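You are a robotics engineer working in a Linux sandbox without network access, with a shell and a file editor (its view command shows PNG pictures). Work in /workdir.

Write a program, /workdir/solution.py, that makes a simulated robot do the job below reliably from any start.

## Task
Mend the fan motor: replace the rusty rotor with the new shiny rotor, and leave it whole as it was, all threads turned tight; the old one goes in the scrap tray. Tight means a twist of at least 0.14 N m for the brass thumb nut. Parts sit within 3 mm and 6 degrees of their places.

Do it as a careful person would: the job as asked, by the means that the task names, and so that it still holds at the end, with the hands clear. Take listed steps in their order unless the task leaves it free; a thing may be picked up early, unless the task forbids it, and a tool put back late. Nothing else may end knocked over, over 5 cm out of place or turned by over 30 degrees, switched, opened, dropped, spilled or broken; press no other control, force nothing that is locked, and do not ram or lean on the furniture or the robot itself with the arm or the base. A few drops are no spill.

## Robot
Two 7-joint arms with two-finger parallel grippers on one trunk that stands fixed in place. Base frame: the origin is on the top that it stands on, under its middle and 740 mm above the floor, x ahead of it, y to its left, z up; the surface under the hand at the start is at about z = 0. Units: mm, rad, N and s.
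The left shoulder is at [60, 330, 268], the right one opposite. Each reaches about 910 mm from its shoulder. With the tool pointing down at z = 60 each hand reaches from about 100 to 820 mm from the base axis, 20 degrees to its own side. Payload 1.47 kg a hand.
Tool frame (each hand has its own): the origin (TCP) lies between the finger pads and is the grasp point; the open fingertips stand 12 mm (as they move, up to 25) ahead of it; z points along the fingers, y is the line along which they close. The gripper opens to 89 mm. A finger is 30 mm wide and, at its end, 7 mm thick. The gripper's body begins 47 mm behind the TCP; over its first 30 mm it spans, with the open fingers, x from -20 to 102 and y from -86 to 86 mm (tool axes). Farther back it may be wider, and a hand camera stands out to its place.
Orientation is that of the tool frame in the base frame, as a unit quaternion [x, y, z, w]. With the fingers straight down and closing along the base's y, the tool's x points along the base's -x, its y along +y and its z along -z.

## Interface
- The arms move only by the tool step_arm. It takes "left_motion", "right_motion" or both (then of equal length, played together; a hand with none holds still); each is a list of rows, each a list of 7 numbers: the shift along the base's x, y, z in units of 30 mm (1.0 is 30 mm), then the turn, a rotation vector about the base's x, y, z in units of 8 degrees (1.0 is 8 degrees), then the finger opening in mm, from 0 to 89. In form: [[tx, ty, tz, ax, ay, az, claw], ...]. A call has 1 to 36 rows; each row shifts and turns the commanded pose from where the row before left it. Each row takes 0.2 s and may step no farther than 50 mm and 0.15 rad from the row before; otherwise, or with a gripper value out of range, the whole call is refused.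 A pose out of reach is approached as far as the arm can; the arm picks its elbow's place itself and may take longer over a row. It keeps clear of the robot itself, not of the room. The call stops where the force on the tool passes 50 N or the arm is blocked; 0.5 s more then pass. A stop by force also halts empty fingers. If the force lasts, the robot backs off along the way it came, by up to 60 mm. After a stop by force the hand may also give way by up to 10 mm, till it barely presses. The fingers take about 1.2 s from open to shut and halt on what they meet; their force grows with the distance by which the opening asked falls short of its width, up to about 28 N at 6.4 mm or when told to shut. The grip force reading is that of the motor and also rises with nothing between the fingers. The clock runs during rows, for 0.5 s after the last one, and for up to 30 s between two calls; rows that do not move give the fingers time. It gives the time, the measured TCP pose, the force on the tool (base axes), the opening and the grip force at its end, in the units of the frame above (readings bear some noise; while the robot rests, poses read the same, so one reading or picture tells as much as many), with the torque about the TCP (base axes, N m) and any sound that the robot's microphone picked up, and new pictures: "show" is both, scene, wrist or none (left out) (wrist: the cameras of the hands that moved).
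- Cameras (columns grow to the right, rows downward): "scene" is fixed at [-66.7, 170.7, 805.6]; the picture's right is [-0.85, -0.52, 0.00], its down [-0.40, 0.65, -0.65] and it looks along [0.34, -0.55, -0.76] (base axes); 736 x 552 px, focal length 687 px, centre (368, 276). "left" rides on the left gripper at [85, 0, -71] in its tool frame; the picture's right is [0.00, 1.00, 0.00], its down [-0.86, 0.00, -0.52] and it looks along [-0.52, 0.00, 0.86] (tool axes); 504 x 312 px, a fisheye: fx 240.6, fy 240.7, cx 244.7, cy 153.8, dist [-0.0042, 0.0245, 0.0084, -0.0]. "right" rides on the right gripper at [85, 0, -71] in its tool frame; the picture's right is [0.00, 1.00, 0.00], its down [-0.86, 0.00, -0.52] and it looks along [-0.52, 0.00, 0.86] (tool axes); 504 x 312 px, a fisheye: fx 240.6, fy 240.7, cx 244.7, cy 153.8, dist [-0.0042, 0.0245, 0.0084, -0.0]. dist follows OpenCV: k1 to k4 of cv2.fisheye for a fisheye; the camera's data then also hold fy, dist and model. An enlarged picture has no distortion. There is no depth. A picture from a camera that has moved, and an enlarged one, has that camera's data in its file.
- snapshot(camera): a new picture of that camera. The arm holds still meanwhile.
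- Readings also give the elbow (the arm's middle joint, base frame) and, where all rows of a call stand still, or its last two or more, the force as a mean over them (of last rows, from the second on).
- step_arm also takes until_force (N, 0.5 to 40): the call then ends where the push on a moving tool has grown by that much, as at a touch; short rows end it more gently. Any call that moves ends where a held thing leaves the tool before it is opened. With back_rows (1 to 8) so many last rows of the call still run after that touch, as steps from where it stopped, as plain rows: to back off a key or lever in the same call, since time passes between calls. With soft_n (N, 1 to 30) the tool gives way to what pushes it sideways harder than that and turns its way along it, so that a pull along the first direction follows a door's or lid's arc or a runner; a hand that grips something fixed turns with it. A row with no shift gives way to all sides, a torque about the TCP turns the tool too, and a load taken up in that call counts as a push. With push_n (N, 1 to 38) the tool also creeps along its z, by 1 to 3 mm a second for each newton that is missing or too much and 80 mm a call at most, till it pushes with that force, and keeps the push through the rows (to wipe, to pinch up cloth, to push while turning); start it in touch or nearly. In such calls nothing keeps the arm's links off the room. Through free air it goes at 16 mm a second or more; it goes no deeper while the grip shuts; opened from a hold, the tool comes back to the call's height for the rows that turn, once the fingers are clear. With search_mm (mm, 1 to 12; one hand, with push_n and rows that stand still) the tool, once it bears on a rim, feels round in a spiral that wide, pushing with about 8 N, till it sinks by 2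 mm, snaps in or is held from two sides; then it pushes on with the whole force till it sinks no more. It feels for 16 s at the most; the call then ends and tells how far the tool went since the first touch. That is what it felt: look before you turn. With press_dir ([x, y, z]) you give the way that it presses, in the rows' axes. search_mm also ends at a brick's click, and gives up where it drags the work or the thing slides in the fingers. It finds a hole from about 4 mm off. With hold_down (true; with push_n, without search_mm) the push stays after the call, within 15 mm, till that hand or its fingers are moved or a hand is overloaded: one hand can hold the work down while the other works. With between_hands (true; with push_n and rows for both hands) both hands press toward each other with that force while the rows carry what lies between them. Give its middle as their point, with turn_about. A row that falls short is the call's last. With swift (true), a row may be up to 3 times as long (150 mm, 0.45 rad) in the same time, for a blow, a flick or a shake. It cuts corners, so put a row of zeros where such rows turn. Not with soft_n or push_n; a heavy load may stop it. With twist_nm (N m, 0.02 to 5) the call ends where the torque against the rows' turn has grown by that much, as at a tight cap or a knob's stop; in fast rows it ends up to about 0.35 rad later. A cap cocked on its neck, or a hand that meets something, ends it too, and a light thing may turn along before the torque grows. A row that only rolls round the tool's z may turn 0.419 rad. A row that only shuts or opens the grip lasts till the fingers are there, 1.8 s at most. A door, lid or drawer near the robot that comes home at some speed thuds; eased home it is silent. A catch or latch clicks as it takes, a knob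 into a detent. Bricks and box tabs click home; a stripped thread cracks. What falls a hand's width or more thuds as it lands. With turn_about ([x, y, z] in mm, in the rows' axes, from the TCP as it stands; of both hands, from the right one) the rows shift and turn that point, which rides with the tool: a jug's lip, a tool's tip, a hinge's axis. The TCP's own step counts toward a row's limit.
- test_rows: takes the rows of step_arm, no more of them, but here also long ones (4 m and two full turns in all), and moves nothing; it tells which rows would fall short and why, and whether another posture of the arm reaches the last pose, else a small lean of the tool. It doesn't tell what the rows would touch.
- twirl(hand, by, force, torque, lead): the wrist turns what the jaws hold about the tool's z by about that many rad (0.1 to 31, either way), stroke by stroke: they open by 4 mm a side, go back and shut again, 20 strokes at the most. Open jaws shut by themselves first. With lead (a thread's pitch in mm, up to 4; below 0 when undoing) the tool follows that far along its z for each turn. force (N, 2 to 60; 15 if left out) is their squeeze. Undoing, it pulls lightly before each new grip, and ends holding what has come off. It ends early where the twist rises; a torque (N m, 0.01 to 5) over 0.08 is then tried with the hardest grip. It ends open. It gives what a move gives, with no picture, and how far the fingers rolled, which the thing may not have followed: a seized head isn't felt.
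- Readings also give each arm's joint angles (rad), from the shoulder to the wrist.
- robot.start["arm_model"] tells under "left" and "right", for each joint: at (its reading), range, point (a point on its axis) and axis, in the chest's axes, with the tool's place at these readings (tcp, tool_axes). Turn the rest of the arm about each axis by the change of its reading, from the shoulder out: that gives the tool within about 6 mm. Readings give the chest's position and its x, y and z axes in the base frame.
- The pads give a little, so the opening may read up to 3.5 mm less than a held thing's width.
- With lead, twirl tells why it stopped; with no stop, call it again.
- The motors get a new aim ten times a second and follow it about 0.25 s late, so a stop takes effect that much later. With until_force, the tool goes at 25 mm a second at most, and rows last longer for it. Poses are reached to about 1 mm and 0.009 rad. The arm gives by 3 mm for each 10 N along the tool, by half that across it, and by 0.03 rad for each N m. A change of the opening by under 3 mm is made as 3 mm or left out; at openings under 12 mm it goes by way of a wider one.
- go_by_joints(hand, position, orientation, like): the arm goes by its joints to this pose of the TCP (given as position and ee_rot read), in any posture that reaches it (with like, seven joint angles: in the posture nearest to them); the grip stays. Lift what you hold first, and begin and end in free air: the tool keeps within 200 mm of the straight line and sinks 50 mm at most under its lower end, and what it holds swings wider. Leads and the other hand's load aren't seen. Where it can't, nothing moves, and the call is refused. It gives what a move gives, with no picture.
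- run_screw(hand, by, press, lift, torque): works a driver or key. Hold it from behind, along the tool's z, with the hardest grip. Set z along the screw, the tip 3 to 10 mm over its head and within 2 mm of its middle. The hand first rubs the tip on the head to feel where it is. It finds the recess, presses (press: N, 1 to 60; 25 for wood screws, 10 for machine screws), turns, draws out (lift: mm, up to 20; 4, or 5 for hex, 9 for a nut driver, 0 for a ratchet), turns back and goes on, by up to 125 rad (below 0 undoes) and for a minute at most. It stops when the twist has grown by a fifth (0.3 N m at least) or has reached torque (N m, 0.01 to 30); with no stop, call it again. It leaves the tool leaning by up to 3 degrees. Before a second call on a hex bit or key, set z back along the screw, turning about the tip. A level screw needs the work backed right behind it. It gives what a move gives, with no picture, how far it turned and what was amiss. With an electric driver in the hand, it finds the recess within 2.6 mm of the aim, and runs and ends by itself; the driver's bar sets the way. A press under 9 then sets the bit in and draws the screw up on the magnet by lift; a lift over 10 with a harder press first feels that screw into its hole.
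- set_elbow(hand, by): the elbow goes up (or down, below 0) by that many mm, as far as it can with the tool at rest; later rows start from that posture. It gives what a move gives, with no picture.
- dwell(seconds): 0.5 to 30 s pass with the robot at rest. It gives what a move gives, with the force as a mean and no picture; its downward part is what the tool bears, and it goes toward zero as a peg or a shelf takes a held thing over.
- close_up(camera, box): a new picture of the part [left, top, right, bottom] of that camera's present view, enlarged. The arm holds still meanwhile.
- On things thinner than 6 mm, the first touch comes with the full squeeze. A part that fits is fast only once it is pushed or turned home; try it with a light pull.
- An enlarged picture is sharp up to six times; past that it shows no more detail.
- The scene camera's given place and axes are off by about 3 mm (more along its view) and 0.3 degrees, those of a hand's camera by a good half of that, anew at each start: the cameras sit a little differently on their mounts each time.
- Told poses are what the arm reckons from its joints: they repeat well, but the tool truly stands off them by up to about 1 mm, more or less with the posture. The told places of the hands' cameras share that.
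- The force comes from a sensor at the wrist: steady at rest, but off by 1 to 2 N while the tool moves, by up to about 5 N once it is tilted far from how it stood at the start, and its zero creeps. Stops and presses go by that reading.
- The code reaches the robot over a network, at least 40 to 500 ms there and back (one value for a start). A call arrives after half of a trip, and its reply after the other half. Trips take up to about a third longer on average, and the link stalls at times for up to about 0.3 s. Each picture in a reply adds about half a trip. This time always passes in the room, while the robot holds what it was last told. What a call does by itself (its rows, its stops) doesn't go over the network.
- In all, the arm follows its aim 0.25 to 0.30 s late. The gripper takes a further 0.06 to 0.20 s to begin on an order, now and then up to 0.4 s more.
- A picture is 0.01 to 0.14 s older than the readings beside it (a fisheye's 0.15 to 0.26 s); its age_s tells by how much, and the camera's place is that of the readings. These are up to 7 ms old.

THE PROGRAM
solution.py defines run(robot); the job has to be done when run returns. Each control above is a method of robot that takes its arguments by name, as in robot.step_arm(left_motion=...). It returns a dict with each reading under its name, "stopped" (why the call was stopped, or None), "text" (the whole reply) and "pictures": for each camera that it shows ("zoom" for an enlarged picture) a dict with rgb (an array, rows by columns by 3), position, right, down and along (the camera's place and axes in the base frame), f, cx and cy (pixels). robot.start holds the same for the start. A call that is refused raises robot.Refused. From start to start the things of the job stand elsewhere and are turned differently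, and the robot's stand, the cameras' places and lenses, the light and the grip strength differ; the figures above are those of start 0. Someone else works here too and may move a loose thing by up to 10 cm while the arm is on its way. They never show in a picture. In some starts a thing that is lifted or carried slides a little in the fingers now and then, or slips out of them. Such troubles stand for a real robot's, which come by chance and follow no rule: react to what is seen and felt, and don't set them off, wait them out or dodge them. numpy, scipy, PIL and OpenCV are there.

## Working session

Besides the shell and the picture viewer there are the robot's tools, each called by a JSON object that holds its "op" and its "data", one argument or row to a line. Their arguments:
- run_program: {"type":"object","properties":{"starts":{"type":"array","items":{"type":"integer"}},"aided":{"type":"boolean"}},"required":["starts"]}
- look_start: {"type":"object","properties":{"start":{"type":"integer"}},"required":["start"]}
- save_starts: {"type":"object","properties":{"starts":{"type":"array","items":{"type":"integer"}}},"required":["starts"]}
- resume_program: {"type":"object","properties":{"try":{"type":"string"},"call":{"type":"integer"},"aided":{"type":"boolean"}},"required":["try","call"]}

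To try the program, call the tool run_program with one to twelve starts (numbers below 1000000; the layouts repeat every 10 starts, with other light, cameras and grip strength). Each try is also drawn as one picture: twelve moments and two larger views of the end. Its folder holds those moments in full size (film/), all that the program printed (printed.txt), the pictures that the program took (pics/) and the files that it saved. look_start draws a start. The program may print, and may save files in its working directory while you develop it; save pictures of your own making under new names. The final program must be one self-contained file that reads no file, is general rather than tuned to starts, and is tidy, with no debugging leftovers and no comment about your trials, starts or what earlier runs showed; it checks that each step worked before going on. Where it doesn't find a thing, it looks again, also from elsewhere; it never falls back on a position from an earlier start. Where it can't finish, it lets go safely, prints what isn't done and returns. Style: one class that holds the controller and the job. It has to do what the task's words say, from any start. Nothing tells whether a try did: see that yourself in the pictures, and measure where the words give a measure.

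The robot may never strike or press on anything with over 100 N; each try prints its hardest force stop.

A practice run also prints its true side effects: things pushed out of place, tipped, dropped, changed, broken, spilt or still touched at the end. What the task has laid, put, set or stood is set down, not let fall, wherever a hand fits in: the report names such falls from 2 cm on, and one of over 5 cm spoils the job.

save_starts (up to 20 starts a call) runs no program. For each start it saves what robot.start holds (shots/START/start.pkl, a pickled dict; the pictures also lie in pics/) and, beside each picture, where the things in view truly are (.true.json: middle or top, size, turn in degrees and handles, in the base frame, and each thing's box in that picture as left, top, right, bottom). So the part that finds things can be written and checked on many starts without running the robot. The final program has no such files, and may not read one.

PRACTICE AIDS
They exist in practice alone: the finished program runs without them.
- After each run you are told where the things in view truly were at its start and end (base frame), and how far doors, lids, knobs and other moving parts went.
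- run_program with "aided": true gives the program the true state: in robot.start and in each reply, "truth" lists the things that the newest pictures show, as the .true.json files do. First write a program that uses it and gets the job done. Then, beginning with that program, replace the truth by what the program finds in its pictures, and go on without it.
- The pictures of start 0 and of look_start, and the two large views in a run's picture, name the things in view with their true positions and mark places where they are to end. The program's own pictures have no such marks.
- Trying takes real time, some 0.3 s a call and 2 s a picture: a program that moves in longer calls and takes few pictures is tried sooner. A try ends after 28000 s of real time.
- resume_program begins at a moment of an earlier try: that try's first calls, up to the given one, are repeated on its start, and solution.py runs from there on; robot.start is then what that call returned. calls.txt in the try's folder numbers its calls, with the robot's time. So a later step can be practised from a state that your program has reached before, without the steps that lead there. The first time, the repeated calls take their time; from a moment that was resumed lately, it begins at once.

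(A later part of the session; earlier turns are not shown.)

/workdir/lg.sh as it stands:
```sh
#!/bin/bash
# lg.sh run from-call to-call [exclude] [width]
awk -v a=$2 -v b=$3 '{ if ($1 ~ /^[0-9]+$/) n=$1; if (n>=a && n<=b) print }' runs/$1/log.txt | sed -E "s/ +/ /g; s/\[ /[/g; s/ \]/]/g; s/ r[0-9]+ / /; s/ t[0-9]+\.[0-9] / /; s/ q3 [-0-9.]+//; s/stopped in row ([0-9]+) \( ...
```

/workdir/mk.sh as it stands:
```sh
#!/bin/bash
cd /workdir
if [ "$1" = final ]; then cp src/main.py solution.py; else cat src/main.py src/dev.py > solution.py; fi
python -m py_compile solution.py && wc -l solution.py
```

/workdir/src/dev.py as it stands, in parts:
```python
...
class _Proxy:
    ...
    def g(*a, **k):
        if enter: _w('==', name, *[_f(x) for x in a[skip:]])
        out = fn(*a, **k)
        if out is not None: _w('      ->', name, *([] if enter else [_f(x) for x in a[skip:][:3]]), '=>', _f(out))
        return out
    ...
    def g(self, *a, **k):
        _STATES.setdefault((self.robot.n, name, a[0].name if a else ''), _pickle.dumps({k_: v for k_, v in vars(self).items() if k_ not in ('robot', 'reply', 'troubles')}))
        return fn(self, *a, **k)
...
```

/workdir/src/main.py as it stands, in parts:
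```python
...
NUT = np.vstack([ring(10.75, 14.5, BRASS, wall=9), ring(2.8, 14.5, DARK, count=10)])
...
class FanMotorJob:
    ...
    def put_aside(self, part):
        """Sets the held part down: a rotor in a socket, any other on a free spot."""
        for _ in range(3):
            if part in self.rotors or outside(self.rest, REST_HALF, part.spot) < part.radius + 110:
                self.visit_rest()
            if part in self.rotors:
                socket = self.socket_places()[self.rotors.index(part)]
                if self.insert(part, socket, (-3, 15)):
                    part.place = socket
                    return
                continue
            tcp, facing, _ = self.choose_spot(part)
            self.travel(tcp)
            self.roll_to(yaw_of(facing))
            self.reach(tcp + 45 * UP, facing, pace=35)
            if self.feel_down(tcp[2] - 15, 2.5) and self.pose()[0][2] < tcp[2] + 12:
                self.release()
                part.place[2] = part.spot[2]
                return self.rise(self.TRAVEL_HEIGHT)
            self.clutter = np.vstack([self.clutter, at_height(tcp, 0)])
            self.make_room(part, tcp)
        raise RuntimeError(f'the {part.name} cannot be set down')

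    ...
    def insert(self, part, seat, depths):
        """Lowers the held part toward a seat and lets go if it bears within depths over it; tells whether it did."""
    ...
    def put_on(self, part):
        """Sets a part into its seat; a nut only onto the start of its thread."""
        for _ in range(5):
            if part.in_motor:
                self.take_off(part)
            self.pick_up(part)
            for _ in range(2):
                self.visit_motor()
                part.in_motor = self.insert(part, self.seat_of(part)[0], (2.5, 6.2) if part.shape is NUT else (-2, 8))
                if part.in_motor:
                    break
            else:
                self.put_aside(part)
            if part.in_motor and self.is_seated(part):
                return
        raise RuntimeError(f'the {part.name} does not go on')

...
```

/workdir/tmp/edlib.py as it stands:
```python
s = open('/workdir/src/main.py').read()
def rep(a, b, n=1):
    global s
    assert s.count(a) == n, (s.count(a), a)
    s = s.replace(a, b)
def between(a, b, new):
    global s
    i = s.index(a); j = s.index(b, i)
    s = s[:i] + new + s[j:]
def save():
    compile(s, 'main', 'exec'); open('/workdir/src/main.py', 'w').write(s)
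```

{"op": "run_program", "data": {
  "starts": [122,123,124,125,126,127,128,129,130,131,132,133]
}}

```text
start 122: the program ran to its end; ended at 703 s after 362 calls; force stops 0; side effects: none; picture: runs/037_start122/film.png
truly, at the start (base frame, mm): fan motor body middle [261.0, -281.0, 63.0], turned -86.0 degrees; shiny rotor middle [268.0, -54.0, 75.0], turned -76.0 degrees; motor end cover middle [261.0, -281.0, 111.0], turned -86.0 degrees; brass thumb nut middle [258.0, -234.0, 122.0], turned -86.0 degrees; brass thumb nut middle [265.0, -329.0, 122.0], turned -86.0 degrees; rusty rotor middle [261.0, -281.0, 103.0], turned -86.0 degrees; scrap tray top [269.0, -518.0, 4.0], turned -81.0 degrees; fan motor leaflet middle [465.0, -229.0, 133.0], turned -82.0 degrees; blue work t-shirt middle [457.0, 137.0, 43.0], its own corners (two of the hem, then the upper outer ends) [[582.0, 83.0, 2.0], [463.0, 140.0, 1.0], [474.0, 271.0, 1.0], [478.0, 27.0, 1.0]], the middle of its top edge [338.0, 157.0, 4.0], 14% lying open; scrap tray middle [269.0, -518.0, 16.0], turned -81.0 degrees; motor parts rest middle [201.0, -15.0, 15.0], turned -76.0 degrees
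truly, at the end (base frame, mm): fan motor body middle [261.0, -281.0, 63.0], turned -86.0 degrees; shiny rotor middle [262.0, -281.0, 103.0], turned 124.0 degrees; motor end cover middle [262.0, -281.0, 111.0], turned -86.0 degrees; brass thumb nut middle [258.0, -233.0, 123.0], turned -160.0 degrees; brass thumb nut middle [265.0, -329.0, 123.0], turned -166.0 degrees; rusty rotor middle [267.0, -504.0, 26.0], turned -171.0 degrees; scrap tray top [269.0, -518.0, 4.0], turned -81.0 degrees; fan motor leaflet middle [465.0, -229.0, 133.0], turned -82.0 degrees; motor parts rest middle [201.0, -15.0, 15.0], turned -76.0 degrees; scrap tray middle [269.0, -518.0, 16.0], turned -81.0 degrees; blue work t-shirt middle [457.0, 137.0, 43.0], its own corners (two of the hem, then the upper outer ends) [[582.0, 83.0, 2.0], [463.0, 140.0, 1.0], [474.0, 271.0, 1.0], [478.0, 27.0, 1.0]], the middle of its top edge [338.0, 157.0, 4.0], 14% lying open
calls 362 t 703.2 real 1852

start 123: the program ran to its end; ended at 716 s after 395 calls; force stops 0; side effects: none; picture: runs/037_start123/film.png
truly, at the start (base frame, mm): fan motor body middle [185.0, -146.0, 63.0], turned -70.0 degrees; shiny rotor middle [251.0, 100.0, 75.0], turned -87.0 degrees; motor end cover middle [185.0, -146.0, 111.0], turned -70.0 degrees; brass thumb nut middle [168.0, -101.0, 122.0], turned -70.0 degrees; brass thumb nut middle [201.0, -191.0, 122.0], turned -70.0 degrees; rusty rotor middle [185.0, -146.0, 103.0], turned -70.0 degrees; scrap tray top [192.0, -399.0, 4.0], turned -89.0 degrees; fan motor leaflet middle [430.0, -140.0, 133.0], turned -96.0 degrees; motor parts rest middle [192.0, 152.0, 15.0], turned -87.0 degrees; blue work t-shirt middle [481.0, 287.0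, 43.0], its own corners (two of the hem, then the upper outer ends) [[596.0, 214.0, 2.0], [487.0, 289.0, 1.0], [518.0, 417.0, 1.0], [485.0, 175.0, 1.0]], the middle of its top edge [366.0, 325.0, 4.0], 14% lying open
truly, at the end (base frame, mm): fan motor body middle [185.0, -147.0, 63.0], turned -69.0 degrees; shiny rotor middle [185.0, -147.0, 103.0], turned -98.0 degrees; motor end cover middle [185.0, -147.0, 111.0], turned -69.0 degrees; brass thumb nut middle [168.0, -102.0, 123.0], turned -149.0 degrees; brass thumb nut middle [202.0, -192.0, 123.0], turned -168.0 degrees; rusty rotor middle [199.0, -413.0, 26.0], turned -179.0 degrees; scrap tray top [192.0, -399.0, 4.0], turned -89.0 degrees; fan motor leaflet middle [430.0, -140.0, 133.0], turned -96.0 degrees; motor parts rest middle [192.0, 152.0, 15.0], turned -87.0 degrees; scrap tray middle [192.0, -399.0, 16.0], turned -89.0 degrees; blue work t-shirt middle [481.0, 287.0, 43.0], its own corners (two of the hem, then the upper outer ends) [[596.0, 214.0, 2.0], [487.0, 289.0, 1.0], [518.0, 417.0, 1.0], [485.0, 175.0, 1.0]], the middle of its top edge [366.0, 325.0, 4.0], 14% lying open
calls 395 t 715.7 real 1868

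start 124: the program ran to its end; ended at 683 s after 378 calls; force stops 0; side effects: none; picture: runs/037_start124/film.png
truly, at the start (base frame, mm): fan motor body middle [219.0, 93.0, 63.0], turned -84.0 degrees; shiny rotor middle [286.0, 328.0, 75.0], turned -94.0 degrees; motor end cover middle [219.0, 93.0, 111.0], turned -84.0 degrees; brass thumb nut middle [214.0, 141.0, 122.0], turned -84.0 degrees; brass thumb nut middle [225.0, 45.0, 122.0], turned -84.0 degrees; rusty rotor middle [219.0, 93.0, 103.0], turned -84.0 degrees; scrap tray top [186.0, -169.0, 4.0], turned -93.0 degrees; fan motor leaflet middle [451.0, 85.0, 133.0], turned -94.0 degrees; motor parts rest middle [235.0, 387.0, 15.0], turned -94.0 degrees; blue work t-shirt middle [518.0, 467.0, 43.0], its own corners (two of the hem, then the upper outer ends) [[629.0, 387.0, 2.0], [525.0, 468.0, 1.0], [562.0, 594.0, 1.0], [516.0, 355.0, 1.0]], the middle of its top edge [405.0, 511.0, 4.0], 14% lying open
truly, at the end (base frame, mm): fan motor body middle [219.0, 93.0, 63.0], turned -84.0 degrees; shiny rotor middle [219.0, 93.0, 103.0], turned 135.0 degrees; motor end cover middle [219.0, 93.0, 111.0], turned -84.0 degrees; brass thumb nut middle [214.0, 141.0, 123.0], turned -162.0 degrees; brass thumb nut middle [225.0, 45.0, 123.0], turned -171.0 degrees; rusty rotor middle [186.0, -157.0, 26.0], turned 176.0 degrees; scrap tray top [186.0, -169.0, 4.0], turned -93.0 degrees; fan motor leaflet middle [451.0, 85.0, 133.0], turned -94.0 degrees; motor parts rest middle [235.0, 387.0, 15.0], turned -94.0 degrees; scrap tray middle [186.0, -169.0, 16.0], turned -93.0 degrees
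calls 375 t 682.6 real 1766

start 125: the program ran to its end; ended at 1019 s after 504 calls; force stops 0; side effects: none; picture: runs/037_start125/film.png
truly, at the start (base frame, mm): fan motor body middle [210.0, -261.0, 63.0], turned -92.0 degrees; shiny rotor middle [257.0, -70.0, 75.0], turned -70.0 degrees; motor end cover middle [210.0, -261.0, 111.0], turned -92.0 degrees; brass thumb nut middle [212.0, -213.0, 122.0], turned -92.0 degrees; brass thumb nut middle [209.0, -309.0, 122.0], turned -92.0 degrees; rusty rotor middle [210.0, -261.0, 103.0], turned -92.0 degrees; scrap tray top [253.0, -564.0, 4.0], turned -86.0 degrees; fan motor leaflet middle [485.0, -229.0, 133.0], turned -87.0 degrees; blue work t-shirt middle [443.0, 166.0, 43.0], its own corners (two of the hem, then the upper outer ends) [[568.0, 113.0, 2.0], [449.0, 169.0, 1.0], [458.0, 300.0, 1.0], [466.0, 56.0, 1.0]], the middle of its top edge [323.0, 185.0, 4.0], 14% lying open; scrap tray middle [253.0, -564.0, 16.0], turned -86.0 degrees; motor parts rest middle [186.0, -37.0, 15.0], turned -70.0 degrees
truly, at the end (base frame, mm): fan motor body middle [210.0, -261.0, 63.0], turned -92.0 degrees; shiny rotor middle [210.0, -261.0, 103.0], turned -103.0 degrees; motor end cover middle [210.0, -261.0, 111.0], turned -92.0 degrees; brass thumb nut middle [211.0, -213.0, 123.0], turned -38.0 degrees; brass thumb nut middle [208.0, -309.0, 123.0], turned -173.0 degrees; rusty rotor middle [253.0, -551.0, 26.0], turned -175.0 degrees; scrap tray top [253.0, -564.0, 4.0], turned -86.0 degrees; motor parts rest middle [186.0, -37.0, 15.0], turned -70.0 degrees; fan motor leaflet middle [485.0, -229.0, 133.0], turned -87.0 degrees; blue work t-shirt middle [443.0,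 166.0, 43.0], its own corners (two of the hem, then the upper outer ends) [[568.0, 113.0, 2.0], [449.0, 169.0, 1.0], [458.0, 300.0, 1.0], [466.0, 56.0, 1.0]], the middle of its top edge [323.0, 185.0, 4.0], 14% lying open; scrap tray middle [253.0, -564.0, 16.0], turned -86.0 degrees
calls 504 t 1018.6 real 2458

start 126: the program ran to its end; ended at 682 s after 379 calls; force stops 0; side effects: none; picture: runs/037_start126/film.png
truly, at the start (base frame, mm): fan motor body middle [252.0, -264.0, 63.0], turned -78.0 degrees; shiny rotor middle [240.0, -85.0, 75.0], turned -90.0 degrees; motor end cover middle [252.0, -264.0, 111.0], turned -78.0 degrees; brass thumb nut middle [242.0, -217.0, 122.0], turned -78.0 degrees; brass thumb nut middle [262.0, -311.0, 122.0], turned -78.0 degrees; rusty rotor middle [252.0, -264.0, 103.0], turned -78.0 degrees; scrap tray top [281.0, -554.0, 4.0], turned -91.0 degrees; fan motor leaflet middle [456.0, -293.0, 133.0], turned -88.0 degrees; blue work t-shirt middle [462.0, 152.0, 43.0], its own corners (two of the hem, then the upper outer ends) [[586.0, 96.0, 2.0], [468.0, 155.0, 1.0], [480.0, 285.0, 1.0], [482.0, 42.0, 1.0]], the middle of its top edge [343.0, 174.0, 4.0], 14% lying open; motor parts rest middle [185.0, -30.0, 15.0], turned -90.0 degrees; scrap tray middle [281.0, -554.0, 16.0], turned -91.0 degrees
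truly, at the end (base frame, mm): fan motor body middle [251.0, -264.0, 63.0], turned -78.0 degrees; shiny rotor middle [251.0, -264.0, 103.0], turned -127.0 degrees; motor end cover middle [251.0, -264.0, 111.0], turned -78.0 degrees; brass thumb nut middle [241.0, -217.0, 123.0], turned -154.0 degrees; brass thumb nut middle [261.0, -311.0, 123.0], turned -165.0 degrees; rusty rotor middle [282.0, -538.0, 26.0], turned 179.0 degrees; scrap tray top [281.0, -554.0, 4.0], turned -91.0 degrees; fan motor leaflet middle [456.0, -293.0, 133.0], turned -88.0 degrees; motor parts rest middle [185.0, -30.0, 15.0], turned -90.0 degrees; blue work t-shirt middle [462.0, 152.0, 43.0], its own corners (two of the hem, then the upper outer ends) [[586.0, 96.0, 2.0], [468.0, 155.0, 1.0], [480.0, 285.0, 1.0], [482.0, 42.0, 1.0]], the middle of its top edge [343.0, 174.0, 4.0], 14% lying open; scrap tray middle [281.0, -554.0, 16.0], turned -91.0 degrees
calls 379 t 681.6 real 1853

start 127: the program ran to its end; ended at 715 s after 378 calls; force stops 0; side effects: none; picture: runs/037_start127/film.png
truly, at the start (base frame, mm): fan motor body middle [205.0, -322.0, 63.0], turned -78.0 degrees; shiny rotor middle [229.0, -110.0, 75.0], turned -87.0 degrees; motor end cover middle [205.0, -322.0, 111.0], turned -78.0 degrees; brass thumb nut middle [194.0, -275.0, 122.0], turned -78.0 degrees; brass thumb nut middle [215.0, -368.0, 122.0], turned -78.0 degrees; rusty rotor middle [205.0, -322.0, 103.0], turned -78.0 degrees; scrap tray top [202.0, -551.0, 4.0], turned -66.0 degrees; blue work t-shirt middle [473.0, 119.0, 43.0], its own corners (two of the hem, then the upper outer ends) [[592.0, 53.0, 2.0], [479.0, 121.0, 1.0], [501.0, 250.0, 1.0], [484.0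, 7.0, 1.0]], the middle of its top edge [355.0, 150.0, 4.0], 14% lying open; scrap tray middle [202.0, -551.0, 16.0], turned -66.0 degrees; fan motor leaflet middle [470.0, -298.0, 133.0], turned -73.0 degrees
truly, at the end (base frame, mm): fan motor body middle [203.0, -322.0, 63.0], turned -77.0 degrees; shiny rotor middle [203.0, -322.0, 103.0], turned -151.0 degrees; motor end cover middle [204.0, -322.0, 111.0], turned -77.0 degrees; brass thumb nut middle [193.0, -275.0, 123.0], turned -159.0 degrees; brass thumb nut middle [214.0, -369.0, 123.0], turned -160.0 degrees; rusty rotor middle [206.0, -563.0, 26.0], turned -156.0 degrees; scrap tray top [202.0, -551.0, 4.0], turned -66.0 degrees; fan motor leaflet middle [470.0, -298.0, 133.0], turned -73.0 degrees; motor parts rest middle [171.0, -57.0, 15.0], turned -87.0 degrees; scrap tray middle [202.0, -551.0, 16.0], turned -66.0 degrees; blue work t-shirt middle [473.0, 119.0, 43.0], its own corners (two of the hem, then the upper outer ends) [[592.0, 53.0, 2.0], [479.0, 121.0, 1.0], [501.0, 250.0, 1.0], [484.0, 7.0, 1.0]], the middle of its top edge [355.0, 150.0, 4.0], 14% lying open
calls 378 t 715.1 real 1901

start 128: the program ran to its end; ended at 706 s after 391 calls; force stops 0; side effects: none; picture: runs/037_start128/film.png
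truly, at the start (base frame, mm): fan motor body middle [232.0, -304.0, 63.0], turned -104.0 degrees; shiny rotor middle [263.0, -70.0, 75.0], turned -77.0 degrees; motor end cover middle [232.0, -304.0, 111.0], turned -104.0 degrees; brass thumb nut middle [243.0, -257.0, 122.0], turned -104.0 degrees; brass thumb nut middle [220.0, -350.0, 122.0], turned -104.0 degrees; rusty rotor middle [232.0, -304.0, 103.0], turned -104.0 degrees; scrap tray top [231.0, -517.0, 4.0], turned -87.0 degrees; fan motor leaflet middle [470.0, -291.0, 133.0], turned -81.0 degrees; blue work t-shirt middle [458.0, 139.0, 43.0], its own corners (two of the hem, then the upper outer ends) [[583.0, 84.0, 2.0], [464.0, 141.0, 1.0], [475.0, 272.0, 1.0], [480.0, 29.0, 1.0]], the middle of its top edge [338.0, 158.0, 4.0], 14% lying open; motor parts rest middle [197.0, -28.0, 15.0], turned -77.0 degrees; scrap tray middle [231.0, -517.0, 16.0], turned -87.0 degrees
truly, at the end (base frame, mm): fan motor body middle [231.0, -304.0, 63.0], turned -103.0 degrees; shiny rotor middle [232.0, -304.0, 103.0], turned -135.0 degrees; motor end cover middle [232.0, -304.0, 111.0], turned -103.0 degrees; brass thumb nut middle [243.0, -257.0, 123.0], turned -57.0 degrees; brass thumb nut middle [220.0, -350.0, 123.0], turned 175.0 degrees; rusty rotor middle [230.0, -504.0, 26.0], turned -177.0 degrees; scrap tray top [231.0, -517.0, 4.0], turned -87.0 degrees; fan motor leaflet middle [470.0, -291.0, 133.0], turned -81.0 degrees; motor parts rest middle [197.0, -29.0, 15.0], turned -77.0 degrees; scrap tray middle [231.0, -517.0, 16.0], turned -87.0 degrees; blue work t-shirt middle [458.0, 139.0, 43.0], its own corners (two of the hem, then the upper outer ends) [[583.0, 84.0, 2.0], [464.0, 141.0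, 1.0], [475.0, 272.0, 1.0], [480.0, 29.0, 1.0]], the middle of its top edge [338.0, 158.0, 4.0], 14% lying open
calls 391 t 705.6 real 1825

start 129: the program ran to its end; ended at 804 s after 389 calls; force stops 0; side effects: none; picture: runs/037_start129/film.png
truly, at the start (base frame, mm): fan motor body middle [226.0, 43.0, 63.0], turned -112.0 degrees; shiny rotor middle [277.0, 247.0, 75.0], turned -92.0 degrees; motor end cover middle [226.0, 43.0, 111.0], turned -112.0 degrees; brass thumb nut middle [245.0, 88.0, 122.0], turned -112.0 degrees; brass thumb nut middle [208.0, -1.0, 122.0], turned -112.0 degrees; rusty rotor middle [226.0, 43.0, 103.0], turned -112.0 degrees; scrap tray top [169.0, -186.0, 4.0], turned -90.0 degrees; fan motor leaflet middle [459.0, 43.0, 133.0], turned -99.0 degrees; blue work t-shirt middle [516.0, 434.0, 43.0], its own corners (two of the hem, then the upper outer ends) [[626.0, 354.0, 2.0], [522.0, 435.0, 1.0], [560.0, 561.0, 1.0], [513.0, 322.0, 1.0]], the middle of its top edge [403.0, 479.0, 4.0], 14% lying open; motor parts rest middle [224.0, 305.0, 15.0], turned -92.0 degrees
truly, at the end (base frame, mm): fan motor body middle [226.0, 43.0, 63.0], turned -113.0 degrees; shiny rotor middle [226.0, 43.0, 103.0], turned -86.0 degrees; motor end cover middle [227.0, 44.0, 111.0], turned -112.0 degrees; brass thumb nut middle [245.0, 88.0, 123.0], turned 170.0 degrees; brass thumb nut middle [208.0, -1.0, 123.0], turned 153.0 degrees; rusty rotor middle [168.0, -173.0, 26.0], turned 180.0 degrees; scrap tray top [169.0, -186.0, 4.0], turned -90.0 degrees; fan motor leaflet middle [459.0, 43.0, 133.0], turned -99.0 degrees; motor parts rest middle [224.0, 305.0, 15.0], turned -92.0 degrees; scrap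 tray middle [169.0, -186.0, 16.0], turned -90.0 degrees
calls 386 t 803.7 real 2033

start 130: the program ran to its end; ended at 777 s after 417 calls; force stops 0; side effects: none; picture: runs/037_start130/film.png
truly, at the start (base frame, mm): fan motor body middle [207.0, -288.0, 63.0], turned -92.0 degrees; shiny rotor middle [272.0, -86.0, 75.0], turned -88.0 degrees; motor end cover middle [207.0, -288.0, 111.0], turned -92.0 degrees; brass thumb nut middle [209.0, -241.0, 122.0], turned -92.0 degrees; brass thumb nut middle [206.0, -336.0, 122.0], turned -92.0 degrees; rusty rotor middle [207.0, -288.0, 103.0], turned -92.0 degrees; scrap tray top [231.0, -563.0, 4.0], turned -109.0 degrees; blue work t-shirt middle [464.0, 145.0, 43.0], its own corners (two of the hem, then the upper outer ends) [[587.0, 86.0, 2.0], [471.0, 148.0, 1.0], [486.0, 278.0, 1.0], [481.0, 35.0, 1.0]], the middle of its top edge [345.0, 170.0, 4.0], 14% lying open; fan motor leaflet middle [473.0, -287.0, 133.0], turned -84.0 degrees; motor parts rest middle [215.0, -34.0, 15.0], turned -88.0 degrees; scrap tray middle [231.0, -563.0, 16.0], turned -109.0 degrees
truly, at the end (base frame, mm): fan motor body middle [208.0, -289.0, 63.0], turned -92.0 degrees; shiny rotor middle [207.0, -288.0, 103.0], turned 134.0 degrees; motor end cover middle [208.0, -288.0, 111.0], turned -92.0 degrees; brass thumb nut middle [209.0, -241.0, 123.0], turned -163.0 degrees; brass thumb nut middle [206.0, -337.0, 123.0], turned 115.0 degrees; rusty rotor middle [243.0, -534.0, 29.0], turned 159.0 degrees; scrap tray top [232.0, -561.0, 4.0], turned -109.0 degrees; fan motor leaflet middle [473.0, -287.0, 133.0], turned -84.0 degrees; motor parts rest middle [215.0, -34.0, 15.0],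 turned -88.0 degrees; scrap tray middle [232.0, -561.0, 16.0], turned -109.0 degrees; blue work t-shirt middle [464.0, 145.0, 43.0], its own corners (two of the hem, then the upper outer ends) [[587.0, 86.0, 2.0], [471.0, 148.0, 1.0], [486.0, 278.0, 1.0], [481.0, 35.0, 1.0]], the middle of its top edge [345.0, 170.0, 4.0], 14% lying open
the cover slipped out of the fingers
calls 417 t 776.9 real 1984

start 131: the program ran to its end; ended at 703 s after 366 calls; force stops 0; side effects: none; picture: runs/037_start131/film.png
truly, at the start (base frame, mm): fan motor body middle [189.0, -61.0, 63.0], turned -91.0 degrees; shiny rotor middle [203.0, 101.0, 75.0], turned -85.0 degrees; motor end cover middle [189.0, -61.0, 111.0], turned -91.0 degrees; brass thumb nut middle [191.0, -13.0, 122.0], turned -91.0 degrees; brass thumb nut middle [188.0, -109.0, 122.0], turned -91.0 degrees; rusty rotor middle [189.0, -61.0, 103.0], turned -91.0 degrees; scrap tray top [250.0, -376.0, 4.0], turned -84.0 degrees; scrap tray middle [250.0, -376.0, 16.0], turned -84.0 degrees; fan motor leaflet middle [422.0, -18.0, 133.0], turned -80.0 degrees
truly, at the end (base frame, mm): fan motor body middle [190.0, -61.0, 63.0], turned -91.0 degrees; shiny rotor middle [189.0, -60.0, 103.0], turned -108.0 degrees; motor end cover middle [190.0, -60.0, 111.0], turned -92.0 degrees; brass thumb nut middle [191.0, -13.0, 123.0], turned -170.0 degrees; brass thumb nut middle [188.0, -108.0, 123.0], turned -172.0 degrees; rusty rotor middle [251.0, -361.0, 26.0], turned -173.0 degrees; scrap tray top [250.0, -376.0, 4.0], turned -84.0 degrees; fan motor leaflet middle [422.0, -18.0, 133.0], turned -80.0 degrees; motor parts rest middle [143.0, 150.0, 15.0], turned -85.0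 degrees; blue work t-shirt middle [436.0, 358.0, 43.0], its own corners (two of the hem, then the upper outer ends) [[560.0, 302.0, 2.0], [442.0, 360.0, 1.0], [454.0, 491.0, 1.0], [456.0, 247.0, 1.0]], the middle of its top edge [316.0, 379.0, 4.0], 14% lying open
calls 366 t 703.3 real 1871

start 132: the program ran to its end; ended at 714 s after 368 calls; force stops 0; side effects: none; picture: runs/037_start132/film.png
truly, at the start (base frame, mm): fan motor body middle [261.0, -281.0, 63.0], turned -86.0 degrees; shiny rotor middle [268.0, -54.0, 75.0], turned -76.0 degrees; motor end cover middle [261.0, -281.0, 111.0], turned -86.0 degrees; brass thumb nut middle [258.0, -234.0, 122.0], turned -86.0 degrees; brass thumb nut middle [265.0, -329.0, 122.0], turned -86.0 degrees; rusty rotor middle [261.0, -281.0, 103.0], turned -86.0 degrees; scrap tray top [269.0, -518.0, 4.0], turned -81.0 degrees; scrap tray middle [269.0, -518.0, 16.0], turned -81.0 degrees; fan motor leaflet middle [465.0, -229.0, 133.0], turned -82.0 degrees; motor parts rest middle [201.0, -15.0, 15.0], turned -76.0 degrees; blue work t-shirt middle [457.0, 137.0, 43.0], its own corners (two of the hem, then the upper outer ends) [[582.0, 83.0, 2.0], [463.0, 140.0, 1.0], [474.0, 271.0, 1.0], [478.0, 27.0, 1.0]], the middle of its top edge [338.0, 157.0, 4.0], 14% lying open
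truly, at the end (base frame, mm): fan motor body middle [260.0, -286.0, 63.0], turned -82.0 degrees; shiny rotor middle [260.0, -286.0, 103.0], turned 119.0 degrees; motor end cover middle [260.0, -286.0, 111.0], turned -82.0 degrees; brass thumb nut middle [253.0, -239.0, 123.0], turned -133.0 degrees; brass thumb nut middle [266.0, -334.0, 123.0], turned -171.0 degrees; rusty rotor middle [266.0, -501.0, 26.0], turned -170.0 degrees; scrap tray top [269.0, -518.0, 4.0], turned -81.0 degrees; fan motor leaflet middle [465.0, -229.0, 133.0], turned -82.0 degrees; motor parts rest middle [201.0, -15.0, 15.0], turned -76.0 degrees; scrap tray middle [269.0, -518.0, 16.0], turned -81.0 degrees; blue work t-shirt middle [457.0, 137.0, 43.0], its own corners (two of the hem, then the upper outer ends) [[582.0, 83.0, 2.0], [463.0, 140.0, 1.0], [474.0, 271.0, 1.0], [478.0, 27.0, 1.0]], the middle of its top edge [338.0, 157.0, 4.0], 14% lying open
calls 368 t 713.9 real 1878

start 133: the program ran to its end; ended at 690 s after 372 calls; force stops 0; side effects: none; picture: runs/037_start133/film.png
truly, at the start (base frame, mm): fan motor body middle [185.0, -146.0, 63.0], turned -70.0 degrees; shiny rotor middle [251.0, 100.0, 75.0], turned -87.0 degrees; motor end cover middle [185.0, -146.0, 111.0], turned -70.0 degrees; brass thumb nut middle [168.0, -101.0, 122.0], turned -70.0 degrees; brass thumb nut middle [201.0, -191.0, 122.0], turned -70.0 degrees; rusty rotor middle [185.0, -146.0, 103.0], turned -70.0 degrees; scrap tray top [192.0, -399.0, 4.0], turned -89.0 degrees; fan motor leaflet middle [430.0, -140.0, 133.0], turned -96.0 degrees; scrap tray middle [192.0, -399.0, 16.0], turned -89.0 degrees; blue work t-shirt middle [481.0, 287.0,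 43.0], its own corners (two of the hem, then the upper outer ends) [[596.0, 214.0, 2.0], [487.0, 289.0, 1.0], [518.0, 417.0, 1.0], [485.0, 175.0, 1.0]], the middle of its top edge [366.0, 325.0, 4.0], 14% lying open; motor parts rest middle [192.0, 152.0, 15.0], turned -87.0 degrees
truly, at the end (base frame, mm): fan motor body middle [184.0, -147.0, 63.0], turned -70.0 degrees; shiny rotor middle [184.0, -147.0, 103.0], turned -97.0 degrees; motor end cover middle [184.0, -147.0, 111.0], turned -71.0 degrees; brass thumb nut middle [167.0, -102.0, 123.0], turned -71.0 degrees; brass thumb nut middle [200.0, -193.0, 123.0], turned -166.0 degrees; rusty rotor middle [192.0, -411.0, 26.0], turned -179.0 degrees; scrap tray top [192.0, -399.0, 4.0], turned -89.0 degrees; fan motor leaflet middle [430.0, -140.0, 133.0], turned -96.0 degrees; motor parts rest middle [192.0, 152.0, 15.0], turned -87.0 degrees; scrap tray middle [192.0, -399.0, 16.0], turned -89.0 degrees; blue work t-shirt middle [481.0, 287.0, 43.0], its own corners (two of the hem, then the upper outer ends) [[596.0, 214.0, 2.0], [487.0, 289.0, 1.0], [518.0, 417.0, 1.0], [485.0, 175.0, 1.0]], the middle of its top edge [366.0, 325.0, 4.0], 14% lying open
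calls 372 t 690.1 real 1864
```

```bash
cd /workdir; for s in $(seq 122 133); do ./ev.sh 037_start$s | cut -c1-600; done; for s in 125 128 133 122; do echo == $s; awk '/== tighten/,/-> tighten/' runs/037_start$s/log.txt | grep -o "T \[[^]]*\] op [0-9.]*\|tighten.*" | sed 's/T \[ *[^ ]* *[^ ]* *\([^ ]*\) *\] op/\1/' | tr '\n' ';'; echo; done
```

```text
037_start122 
037_start123 2:short | 232:sight-(cover 5) | 236:sight-(cover 12) | 246:sight-(cover 12)
037_start124 1:short | 152:REFUSED | 156:REFUSED | 168:REFUSED
037_start125 186:insert-(shiny rotor [) | 195:insert-(shiny rotor [) | 228:insert-(shiny rotor [) | 237:insert-(shiny rotor [) | 270:insert-(shiny rotor [) | 279:insert-(shiny rotor [) | 429:sight-(first nut 5) | 433:sight-(first nut 12) | 434:sight_stray-() | 440:sight-(first nut 12) | 441:sight_stray-() | 466:spiral
037_start126 336:spiral
037_start127 15:short | 336:spiral
037_start128 268:spiral | 310:sight-(first nut 5) | 314:sight-(first nut 12) | 315:sight_stray-() | 325:sight-(first nut 12) | 326:sight_stray-() | 352:spiral
037_start129 2:short | 10:REFUSED | 154:REFUSED | 166:REFUSED | 278:spiral
037_start130 110:SLIP  | 118:sight-(cover 4) | 125:sight-(cover 4) | 127:close_on-(cover) | 271:spiral | 288:sight-(second nut 5) | 292:sight-(second nut 12) | 293:sight_stray-() | 299:sight-(second nut 12) | 300:sight_stray-() | 325:spiral
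037_start131 
037_start132 244:spiral
037_start133 333:spiral
== 125
tighten second nut;0. 30.4;0.02 21.2;0.27 21.5;0.25 21.5;0. 31.6;tighten => True;tighten first nut;-0.01 30.4;0.07 21.2;0.16 21.2;0.18 21.2;0.18 21.2;0.25 21.5;0.26 21.5;0. 31.6;tighten => True;
== 128
tighten second nut;-0.01 30.4;-0.04 21.7;0.29 21.7;0.25 22.0;-0.02 31.9;tighten => True;tighten first nut;-0.01 29.6;-0.09 22.0;0.1 21.7;0.09 21.7;0.18 21.3;0.24 21.3;0.21 21.7;0.27 21.7;-0.01 31.5;tighten => True;
== 133
tighten second nut;0.01 30.4;-0.05 21.1;0.28 21.7;0.27 21.7;-0.01 31.6;tighten => True;tighten first nut;-0.01 30.4;-0.04 21.1;0.15 21.1;0.19 21.1;0.17 21.7;0.27 21.7;0.21 21.7;0.25 21.7;-0.01 31.6;tighten => True;
== 122
tighten second nut;0. 30.4;0.1 21.6;0.08 21.6;0.06 21.6;0.18 21.6;0.26 21.6;0.24 21.6;0.01 31.6;tighten => True;tighten first nut;0. 30.4;0.02 21.6;0.18 21.6;0.11 21.6;0.28 21.6;0.16 22.0;0.19 22.0;0.13 22.0;0.11 21.6;0.09 21.6;0.16 21.2;0.29 21.6;0. 31.6;tighten => True;
```

```bash
cd /workdir && ./lg.sh 037_start125 168 200 'visit\|search arr\|test' 190
```

```text
 168 close_up [203, 50, 287, 134]
 -> search arr40 [254.72 -70.39 12.] 12 => ([256.32 -70.39 12.] yaw0.0 0.94)
 -> fit arr40 [256.32 -70.39 12.] yaw0.0 => ([256.39 -69.86 12.] yaw0.0 [-0.79 1.25 -1.93 0. -0. 0.] 0.70)
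 -> sight => True
 -> locate => True
== try_to_take shiny rotor
== upright_grip shiny rotor [256.39 -69.86 12.] list8
 169 test every row is in reach
 -> upright_grip => ([256.39 -69.86 127.] yaw52.9 26)
 170 step2 [256. -69.3 197.3] yaw53.1/tilt0.2 F [-0.3 0.2 -0.1] T [-0.03 -0.05 0.] op 25.2 0.1 
 171 step1 [255.3 -69.6 177.6] yaw53.0/tilt0.1 F [-0.5 0.2 -0.1] T [-0.04 -0.07 0.] op 25.2 0.1 uf5 
== sight shiny rotor 5
 173 close_up [203, 83, 291, 170]
 -> search arr40 [256.39 -69.86 12.] 5 => ([256.39 -69.86 12.] yaw0.0 0.94)
 -> fit arr40 [256.39 -69.86 12.] yaw0.0 => ([256.48 -69.85 12.] yaw0.0 [-0.79 1.25 -1.93 0. -0. 0.] 0.88)
 -> sight => True
== close_on shiny rotor
 174 step1 [255.3 -69.6 177.8] yaw53.0/tilt0.2 F [-0.7 0.1 0.] T [-0.02 -0.09 0.] op 25.2 0.0 
 175 step2 [255.8 -70.1 127.4] yaw53.0/tilt0.1 F [-0.2 0.4 -0.2] T [-0.07 -0.03 0.] op 25.2 0.0 uf4 
 176 step2 [255.8 -70.2 127.5] yaw53.0/tilt0.3 F [0.1 0.1 0.] T [-0.07 -0.09 0.] op 7.5 27.8 
 -> close_on => True
 177 step1 [256.2 -70. 152.2] yaw53.0/tilt0.2 F [-0.4 0.2 -3.] T [-0.04 -0.06 0.] op 7.5 27.8 uf9 
== visit_motor
 178 step4 [256.2 -70. 280.2] yaw53.1/tilt0.1 F [-0.4 0.5 -3.1] T [-0.07 -0.04 0.] op 7.5 28.2 
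 179 go_b [208.3 -261.4 279.9] yaw24.6/tilt0.1 F [-0.3 0.5 -3.1] T [-0.07 -0.02 0.] op 7.5 27.7 
 181 close_up [176, 11, 316, 151]
 -> fit arr42 [208.89 -261.21 0.] yaw87.8 => ([208.66 -261.3 0.] yaw87.8 [-0.79 1.25 -1.93 0. -0. 0.] 0.76)
== insert shiny rotor [209.24 -261.53 40.] (-2 8)
== allow_for_slide
 182 close_up [183, 85, 310, 212]
 -> best ([207.3 -261.77 158.7] yaw0.0 0.52) 
 183 step1 [208.9 -261.4 275.5] yaw24.8/tilt0.1 F [-0.4 0.2 -2.9] T [-0.03 -0.05 0.] op 7.5 28.1 
 184 step2 [209.4 -261.3 227.9] yaw24.8/tilt0.1 F [-0.4 -0.1 -2.9] T [0.01 -0.05 0.01] op 7.5 27.4 
 185 step20 [209.6 -261.1 154.6] yaw24.8/tilt0.1 F [-0.5 0.3 -2.4] T [-0.04 -0.03 0.01] op 7.5 28.2 uf4 TOUCH20
 186 step2 [209.2 -261.3 229.] yaw24.8/tilt0.1 F [-0.7 0.2 -3.3] T [-0.03 -0.08 0.] op 7.5 27.0 uf9 
 -> insert => False
== visit_motor
 187 step2 [209. -261.3 280.] yaw24.8/tilt0.1 F [-0.5 0.6 -3.5] T [-0.09 -0.06 0.] op 7.5 27.8 
 188 go_b [209.2 -261.2 280.4] yaw24.8/tilt0.1 F [-0.4 0.5 -3.4] T [-0.08 -0.04 0.] op 7.5 27.6 
 190 close_up [175, 11, 315, 151]
 -> fit arr42 [208.66 -261.3 0.] yaw87.8 => ([208.7 -261.37 0.] yaw87.9 [-0.79 1.25 -1.93 0. -0. 0.] 0.76)
== insert shiny rotor [209.28 -261.6 40.] (-2 8)
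== allow_for_slide
 191 close_up [183, 84, 310, 210]
 -> best ([208.8 -261.27 163.] yaw0.0 0.49) 
 192 step1 [208.6 -261.8 275.2] yaw24.8/tilt0.1 F [-0.3 0.3 -3.] T [-0.04 -0.04 0.] op 7.5 28.1 
 193 step2 [207.7 -261.8 228.1] yaw24.8/tilt0.2 F [-0.7 0.2 -3.5] T [-0.03 -0.09 0.01] op 7.5 28.0 
 194 step20 [208.6 -261.5 154.9] yaw24.8/tilt0.2 F [-0.1 0.5 -2.7] T [-0.02 -0.07 0.] op 7.5 27.6 uf4 TOUCH20
 195 step2 [208.3 -261.6 228.2] yaw24.8/tilt0.1 F [-0.3 0.2 -3.6] T [-0.03 -0.03 0.] op 7.5 27.8 uf9 
 -> insert => False
== put_aside shiny rotor
== visit_rest
 196 step2 [207.9 -261.8 279.9] yaw24.8/tilt0.1 F [-0.3 0.5 -3.4] T [-0.07 -0.04 0.] op 7.5 27.7 
 197 go_b [185.6 -37.5 280.5] yaw66.8/tilt0.1 F [-0.4 0.3 -3.3] T [-0.06 -0.06 0.] op 7.5 27.5 
 199 close_up [145, 0, 345, 200]
 -> fit arr36 [185.71 -37.56 0.] yaw20.0 => ([185.62 -37.59 0.] yaw19.9 [-0.79 1.25 -1.93 0. -0. 0.] 0.78)
== insert shiny rotor [254.56 -70.57 12.] (-3 15)
== allow_for_slide
 200 close_up [183, 84, 310, 210]
 -> best ([184.75 -37.32 161.] yaw0.0 0.71) 
```

```bash
cd /workdir && for s in 102 103 104 105 106 107 108 109 111 112 121; do echo -n "$s: "; awk '/== tighten/,/-> tighten/' runs/036_start$s/log.txt | grep -o "T \[[^]]*\] op\|tighten =.*\|T brass.*" | sed 's/T \[ *[^ ]* *[^ ]* *\([^ ]*\) *\] op/\1/; s/T brass thumb nut//; s/([-0-9]*,[-0-9]*,[0-9]*,\([-0-9]*\),[0-9]*)/y\1/g; s/tighten => //' | tr '\n' ';' | cut -c1-330; echo; done
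```

```text
102: -0.02;-0.01;0.03; y-157 y-149;0.07; y-157 y-153;0.11; y-157 y-156;0.17; y-157 y-161;0.21; y-157 y-164;0.19; y-157 y-168;0.22; y-157 y-170;-0.02;True;-0.02;0.06;0.14; y-146 y-169;0.17; y-149 y-169;0.2; y-152 y-169;0.15;0.1;0.07;0.17;0.22; y-155 y-169;0.2; y-158 y-169;0.28; y-161 y-169;-0.02;True;

103: 0.;0.02;0.19; y-17 y-137;0.23; y-17 y-139;0.24; y-17 y-142;0.;True;0.;-0.05;0.18; y-133 y-142;0.09;0.07;0.12;0.2; y-135 y-142;0.21; y-137 y-142;0.25; y-140 y-142;0.3; y-143 y-142;0.01;True;

104: 0.02;0.02;0.18; y-27 y-168;0.17; y-27 y-170;0.1;0.05;0.18;0.19; y-27 y-173;0.27; y-27 y-175;0.27; y-27 y-178;0.01;True;0.01;0.13;0.16;0.1;0.08;0.2;0.26; y-158 y-178;0.28; y-161 y-178;0.;True;

105: -0.03; y173 y-146;0.;0.07; y173 y-148;0.12; y173 y-151;0.13; y173 y-154;0.15; y173 y-158;0.16; y173 y-160;0.21; y173 y-163;0.2; y173 y-166;-0.01;True;-0.02;0.;0.1; y-165 y-166;0.15; y-169 y-166;0.12; y-172 y-166;0.17;0.13;0.04;0.11;0.21;0.23; y-174 y-166;-0.02;True;

106: -0.02;-0.01;0.17;0.12;0.06;0.12;0.23; y-61 y-163;0.24; y-61 y-165;-0.02;True;-0.02;-0.03;0.15; y-139 y-165;0.09; y-143 y-165;0.19; y-146 y-165;0.15;0.09;0.05;0.15;0.17; y-148 y-165;0.17; y-151 y-165;0.28; y-154 y-165;0.31; y-156 y-165;-0.02; y-157 y-165;True;

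107: -0.01;0.02;0.12;0.13; y-40 y-150;0.08;0.17;0.22; y-40 y-151;0.28; y-40 y-154;0.;True;-0.01;-0.02;0.25; y-153 y-154;0.19;0.14;0.12;0.07;0.13;0.23;-0.01;True;

108: 0.;-0.02;0.19; y124 y176;0.26; y124 y173;0.25; y124 y172;0.01;True;0.01;0.02;0.18;0.15;0.11;0.11; y-177 y172;0.2;0.23; y-180 y172;0.27; y177 y172;0.27; y174 y172;0.01;True;

109: -0.01;0.1;0.28; y-67 y174;0.31; y-67 y171;-0.01;True;0.;-0.05;0.11; y-169 y171;0.14; y-173 y171;0.11; y-176 y171;0.17; y180 y171;0.15; y176 y171;0.2; y174 y171;0.18; y173 y171;0.14;0.07;0.07; y173 y171;0.17;0.25; y172 y171;0.19; y169 y171;0.3; y166 y171;0.;True;

111: -0.01;0.06;0.16;0.1;0.07;0.15;0.23; y119 y132;0.25; y119 y130;-0.01;True;-0.01;0.07;0.1;0.07;0.15; y-155 y130;0.2; y-158 y130;0.18; y-161 y130;0.25; y-164 y130;0.25; y-166 y130;-0.01;True;

112: 0.02;0.07;0.18; y-53 y-153;0.17; y-53 y-156;0.26; y-53 y-159;0.29; y-53 y-162;0.02;True;0.01; y-111 y-162;0.08;0.05; y-116 y-162;0.22; y-119 y-162;0.2; y-121 y-162;0.18; y-122 y-162;0.1;0.1;0.22;0.16; y-124 y-162;0.23; y-127 y-162;0.27; y-130 y-162;0.29; y-132 y-162;0.02;True;

121: 0.01;0.09;0.06; y138 y-150;0.01; y138 y-154;0.08; y138 y-158;0.24; y138 y-162;0.3; y138 y-166;0.;True;0.01;-0.02;0.19; y-139 y-166;0.09; y-143 y-166;0.26; y-147 y-166;0.26; y-149 y-166;0.01;True;
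```

```bash
cd /workdir && ./lg.sh 037_start130 106 142 'visit\|search arr\|test\|fit arr42' 170 | cut -c1-170
```

```text
 106 step1 [206.8 -288. 197.2] yaw15.7/tilt0.2 F [0.1 -0.4 -0.3] T [0.05 0.02 0.] op 39.9 0.1 
 107 step2 [207. -288. 145.6] yaw15.7/tilt0.2 F [0. -0.2 -0.3] T [0.02 0.01 0.01] op 39.9 0.1 uf4 
 108 step2 [207.1 -288.1 145.8] yaw15.7/tilt0.4 F [0.7 -0.8 0.6] T [-0.04 0. 0.01] op 23.7 28.3 
 -> close_on => True
 109 step2 [206.6 -288.3 206.2] yaw15.7/tilt0.3 F [0.1 -0.1 -1.1] T [0.01 0.02 0.] op 23.7 27.9 uf9 
== put_aside cover
== visit_rest
 110 step3 [207.3 -288.6 280.9] yaw15.7/tilt0.3 F [0.3 -0.2 -0.1] T [0.03 0.04 -0.01] op 0.0 12.2 stopped in row 3 (right hand): the held thing left the tool; the command
== recover
 111 step2 [207.3 -288.5 280.6] yaw15.7/tilt0.3 F [0. -0.5 -0.3] T [0.08 0. 0.] op 39.9 0.0 
 112 step1 [207.3 -288.5 280.6] yaw15.7/tilt0.3 F [0.1 -0.4 -0.5] T [0.07 0.02 0.] op 39.9 0.1 
== take_off cover
== take_out cover
== take_from_motor cover
== visit_motor
 113 go_b [207.3 -288.5 280.6] yaw15.7/tilt0.3 F [0.1 -0.3 -0.2] T [0.04 0.01 0.] op 39.9 0.0 
 115 close_up [174, 11, 313, 151]
 -> fit arr42 [206.91 -288.68 0.] yaw87.5 => ([206.87 -288.64 0.] yaw87.6 [0.38 -1.9 2.64 -0. 0. 0.] 0.62)
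 116 step2 [206.9 -289.1 195.7] yaw15.7/tilt0.1 F [-0.1 -0.6 -0.1] T [0.09 -0.01 0.01] op 39.9 0.1 
== sight cover 4
 118 close_up [145, 52, 341, 248]
 -> search arr100 [207.62 -288.46 90.] 4 => ([203.62 -289.26 90.] yaw66.6 0.18)
 -> fit arr100 [203.62 -289.26 90.] yaw66.6 => ([203.22 -288.96 90.] yaw67.1 [0.38 -1.9 2.64 -0. 0. 0.] 0.08)
 -> sight => False
== visit_motor
 119 step3 [207.7 -289. 280.] yaw15.7/tilt0.1 F [0.3 -0.6 -0.5] T [0.08 0.04 0.] op 39.9 0.0 
 120 go_b [206.9 -288.4 279.6] yaw15.7 F [0.7 -0.3 -0.4] T [0.04 0.11 0.] op 39.9 0.1 
 122 close_up [174, 12, 314, 152]
 -> fit arr42 [206.87 -288.64 0.] yaw87.6 => ([206.81 -288.58 0.] yaw87.5 [0.38 -1.9 2.64 -0. 0. 0.] 0.62)
 123 step2 [207.6 -289.2 197.4] yaw15.6 F [-0.3 -0.7 0.] T [0.1 -0.04 0.] op 39.9 0.1 
== sight cover 4
 125 close_up [146, 52, 341, 247]
 -> search arr100 [207.56 -288.41 90.] 4 => ([203.56 -289.21 90.] yaw66.6 0.18)
 -> fit arr100 [203.56 -289.21 90.] yaw66.6 => ([203.43 -288.98 90.] yaw66.8 [0.38 -1.9 2.64 -0. 0. 0.] 0.10)
 -> sight => False
== close_on cover
 126 step1 [207.4 -289. 197.3] yaw15.6 F [-0.1 -0.7 0.1] T [0.1 -0.03 0.01] op 39.9 0.1 
 127 step2 [207.8 -288.7 174.6] yaw15.6 F [0. -0.5 0.4] T [0.05 0. 0.01] op 39.9 0.0 uf4 TOUCH2
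 -> close_on => False
== visit_motor
 128 step4 [207.6 -288.5 280.2] yaw15.6/tilt0.1 F [0.2 -0.3 -0.3] T [0.05 0.02 0.] op 39.9 0.2 
 129 go_b [206.6 -289.1 280.1] yaw15.6 F [0.3 -0.2 -0.5] T [0.03 0.03 0.] op 39.9 0.0 
 131 close_up [174, 11, 314, 151]
 -> fit arr42 [206.81 -288.58 0.] yaw87.5 => ([206.82 -288.46 0.] yaw87.6 [0.38 -1.9 2.64 -0. 0. 0.] 0.64)
 132 step2 [208.1 -288. 229.3] yaw15.6 F [0.1 -0.5 -0.3] T [0.06 0.01 0.01] op 39.9 0.1 
== sight cover 4
 134 close_up [147, 54, 341, 248]
 -> search arr100 [207.57 -288.28 122.6] 4 => ([206.77 -289.08 122.6] yaw90.6 0.79)
 -> fit arr100 [206.77 -289.08 122.6] yaw90.6 => ([206.9 -289.02 122.6] yaw91.9 [0.38 -1.9 2.64 -0. 0. 0.] 0.76)
 -> sight => True
== close_on cover
 135 step1 [207.3 -289. 229.6] yaw15.6/tilt0.1 F [0. -0.8 -0.3] T [0.11 0. 0.01] op 39.9 0.1 
 136 step2 [207.3 -288.9 177.4] yaw15.6 F [0.4 -0.6 -0.5] T [0.08 0.06 0.] op 39.9 0.0 uf4 
 137 step2 [207.2 -288.9 177.3] yaw15.6/tilt0.1 F [0. -0.2 0.1] T [0.03 0. 0.] op 23.1 27.9 
 -> close_on => True
 138 step2 [206.8 -288.7 238.3] yaw15.6 F [0.1 -0.4 -1.1] T [0.06 0.01 0.] op 23.1 27.3 uf9 
== put_aside cover
== visit_rest
 139 step2 [207.5 -288.6 280.1] yaw15.6 F [0.1 -0.7 -1.1] T [0.1 0.01 -0.01] op 23.1 28.0 
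 140 go_b [215.6 -32.3 279.7] yaw62.4/tilt0.3 F [0.1 -0.8 -0.9] T [0.11 0.01 0.01] op 23.1 27.9 
 142 close_up [144, 0, 344, 200]
 -> fit arr36 [215.83 -33.19 0.] yaw2.0 => ([215.8 -33.07 0.] yaw2.0 [0.38 -1.9 2.64 -0. 0. 0.] 0.67)
== choose_spot cover
== upright_grip cover [180. -30. 10.] (14 12)
```

```bash
cd /workdir/tmp && cat > e80.py <<'E'
from edlib import *
rep("if self.insert(part, socket, (-3, 15)):", "if self.insert(part, socket, (-8, 15)):", 1)
rep("(2.5, 6.2) if part.shape is NUT else (-2, 8))", "(2.5, 6.2) if part.shape is NUT else (-8, 8))", 1)
save()
E
python e80.py; cd ..; cat > tmp/slips.py <<'E'
import glob,re
tot=0
for d in sorted(glob.glob('runs/0*_start*')):
    try: L=open(d+'/log.txt').read().split('\n')
    except: continue
    if not any(l.startswith('== survey') for l in L): continue
    tot+=1
    last=None; part=None; prev=None; g=None
    for l in L:
        if l.startswith('== close_on'): part=' '.join(l.split()[2:4])[:12]
        m=re.match(r'\s+(\d+) (\w+) t([\d.]+) r\d+ (\[[^]]*\])',l)
        if 'close_on => True' in l and prev: g=prev
        if m:
            if 'left the tool' in l: print(d[5:],m[1],part,m[2],'from',prev[4],'to',m[4],'dt %.1f'%(float(m[3])-float(g[3])) if g else '')
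            prev=m
print(tot)
E
python tmp/slips.py
```

```text
012_start30 333 first nut step15 from [ 210.7 -239.1  147.2] to [ 211.5 -239.5  149.1] dt 79.6
015_start45 57 first nut go_b from [186.3 -35.9 280. ] to [169.9  43.8 280. ] dt 76.9
015_start48 107 cover step2 from [ 232.3 -303.   144.6] to [ 231.2 -303.2  182.4] dt 2.6
015_start49 113 cover step2 from [226.4  43.3 144.9] to [225.8  44.1 175.5] dt 1.9
017_start64 236 shiny rotor step4 from [282.9 330.4 157.6] to [282.9 330.1 249.1] dt 2.7
017_start64 297 cover step1 from [280.  578.5  55.4] to [279.8 578.2  79.3] dt 1.5
017_start67 89 second nut step4 from [ 215.2 -368.7  164.1] to [ 215.1 -368.4  278.9] dt 64.6
017_start67 158 spacer step16 from [160.5 -28.6  86.3] to [160.3 -29.1  65.5] dt 16.4
018_start64 203 spacer step1 from [160.6 609.4  31. ] to [160.4 609.5  55.7] dt 1.8
031_start67 229 cover step6 from [ 328.4 -468.8   79.6] to [ 328.5 -469.2  212.1] dt 3.2
031_start80 51 first nut step4 from [ 209.5 -240.5  164. ] to [ 208.7 -240.5  278.2] dt 65.9
031_start87 257 second nut step7 from [269.6  79.4  53.1] to [269.5  79.4 173.7] dt 3.2
034_start101 377 first nut step5 from [ 249.4 -189.8  279.9] to [ 249.7 -189.9  279.5] dt 168.1
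034_start92 1771 spacer step2 from [ 260.7 -280.9  126.3] to [ 260.4 -280.7  201.6] dt 3.6
034_start94 338 first nut go_b from [350.8 669.9 279.3] to [341.9 482.7 303.7] dt 5.9
034_start94 363 first nut step5 from [345.8 671.9 280.5] to [345.4 672.7  87.3] dt 22.2
034_start97 53 first nut go_b from [ 194.3 -275.2  280.6] to [171.2 -56.6 279.6] dt 67.5
034_start97 170 first nut step5 from [292.9  11.7 280. ] to [293.5  11.5  81. ] dt 18.8
034_start97 448 second nut step7 from [269.6  80.3  53.5] to [269.8  79.7 279.1] dt 3.7
034_start99 56 first nut go_b from [244.7  87.9 280.2] to [297.  326.4 281.8] dt 70.4
036_start110 111 cover go_b from [ 208.6 -288.7  280.3] to [232.5 -71.3 286.7] dt 6.7
037_start130 110 cover step3 from [ 206.6 -288.3  206.2] to [ 207.3 -288.6  280.9] dt 4.6
95
```

```bash
cd /workdir && ./mk.sh dev
```

```text
1438 solution.py
```

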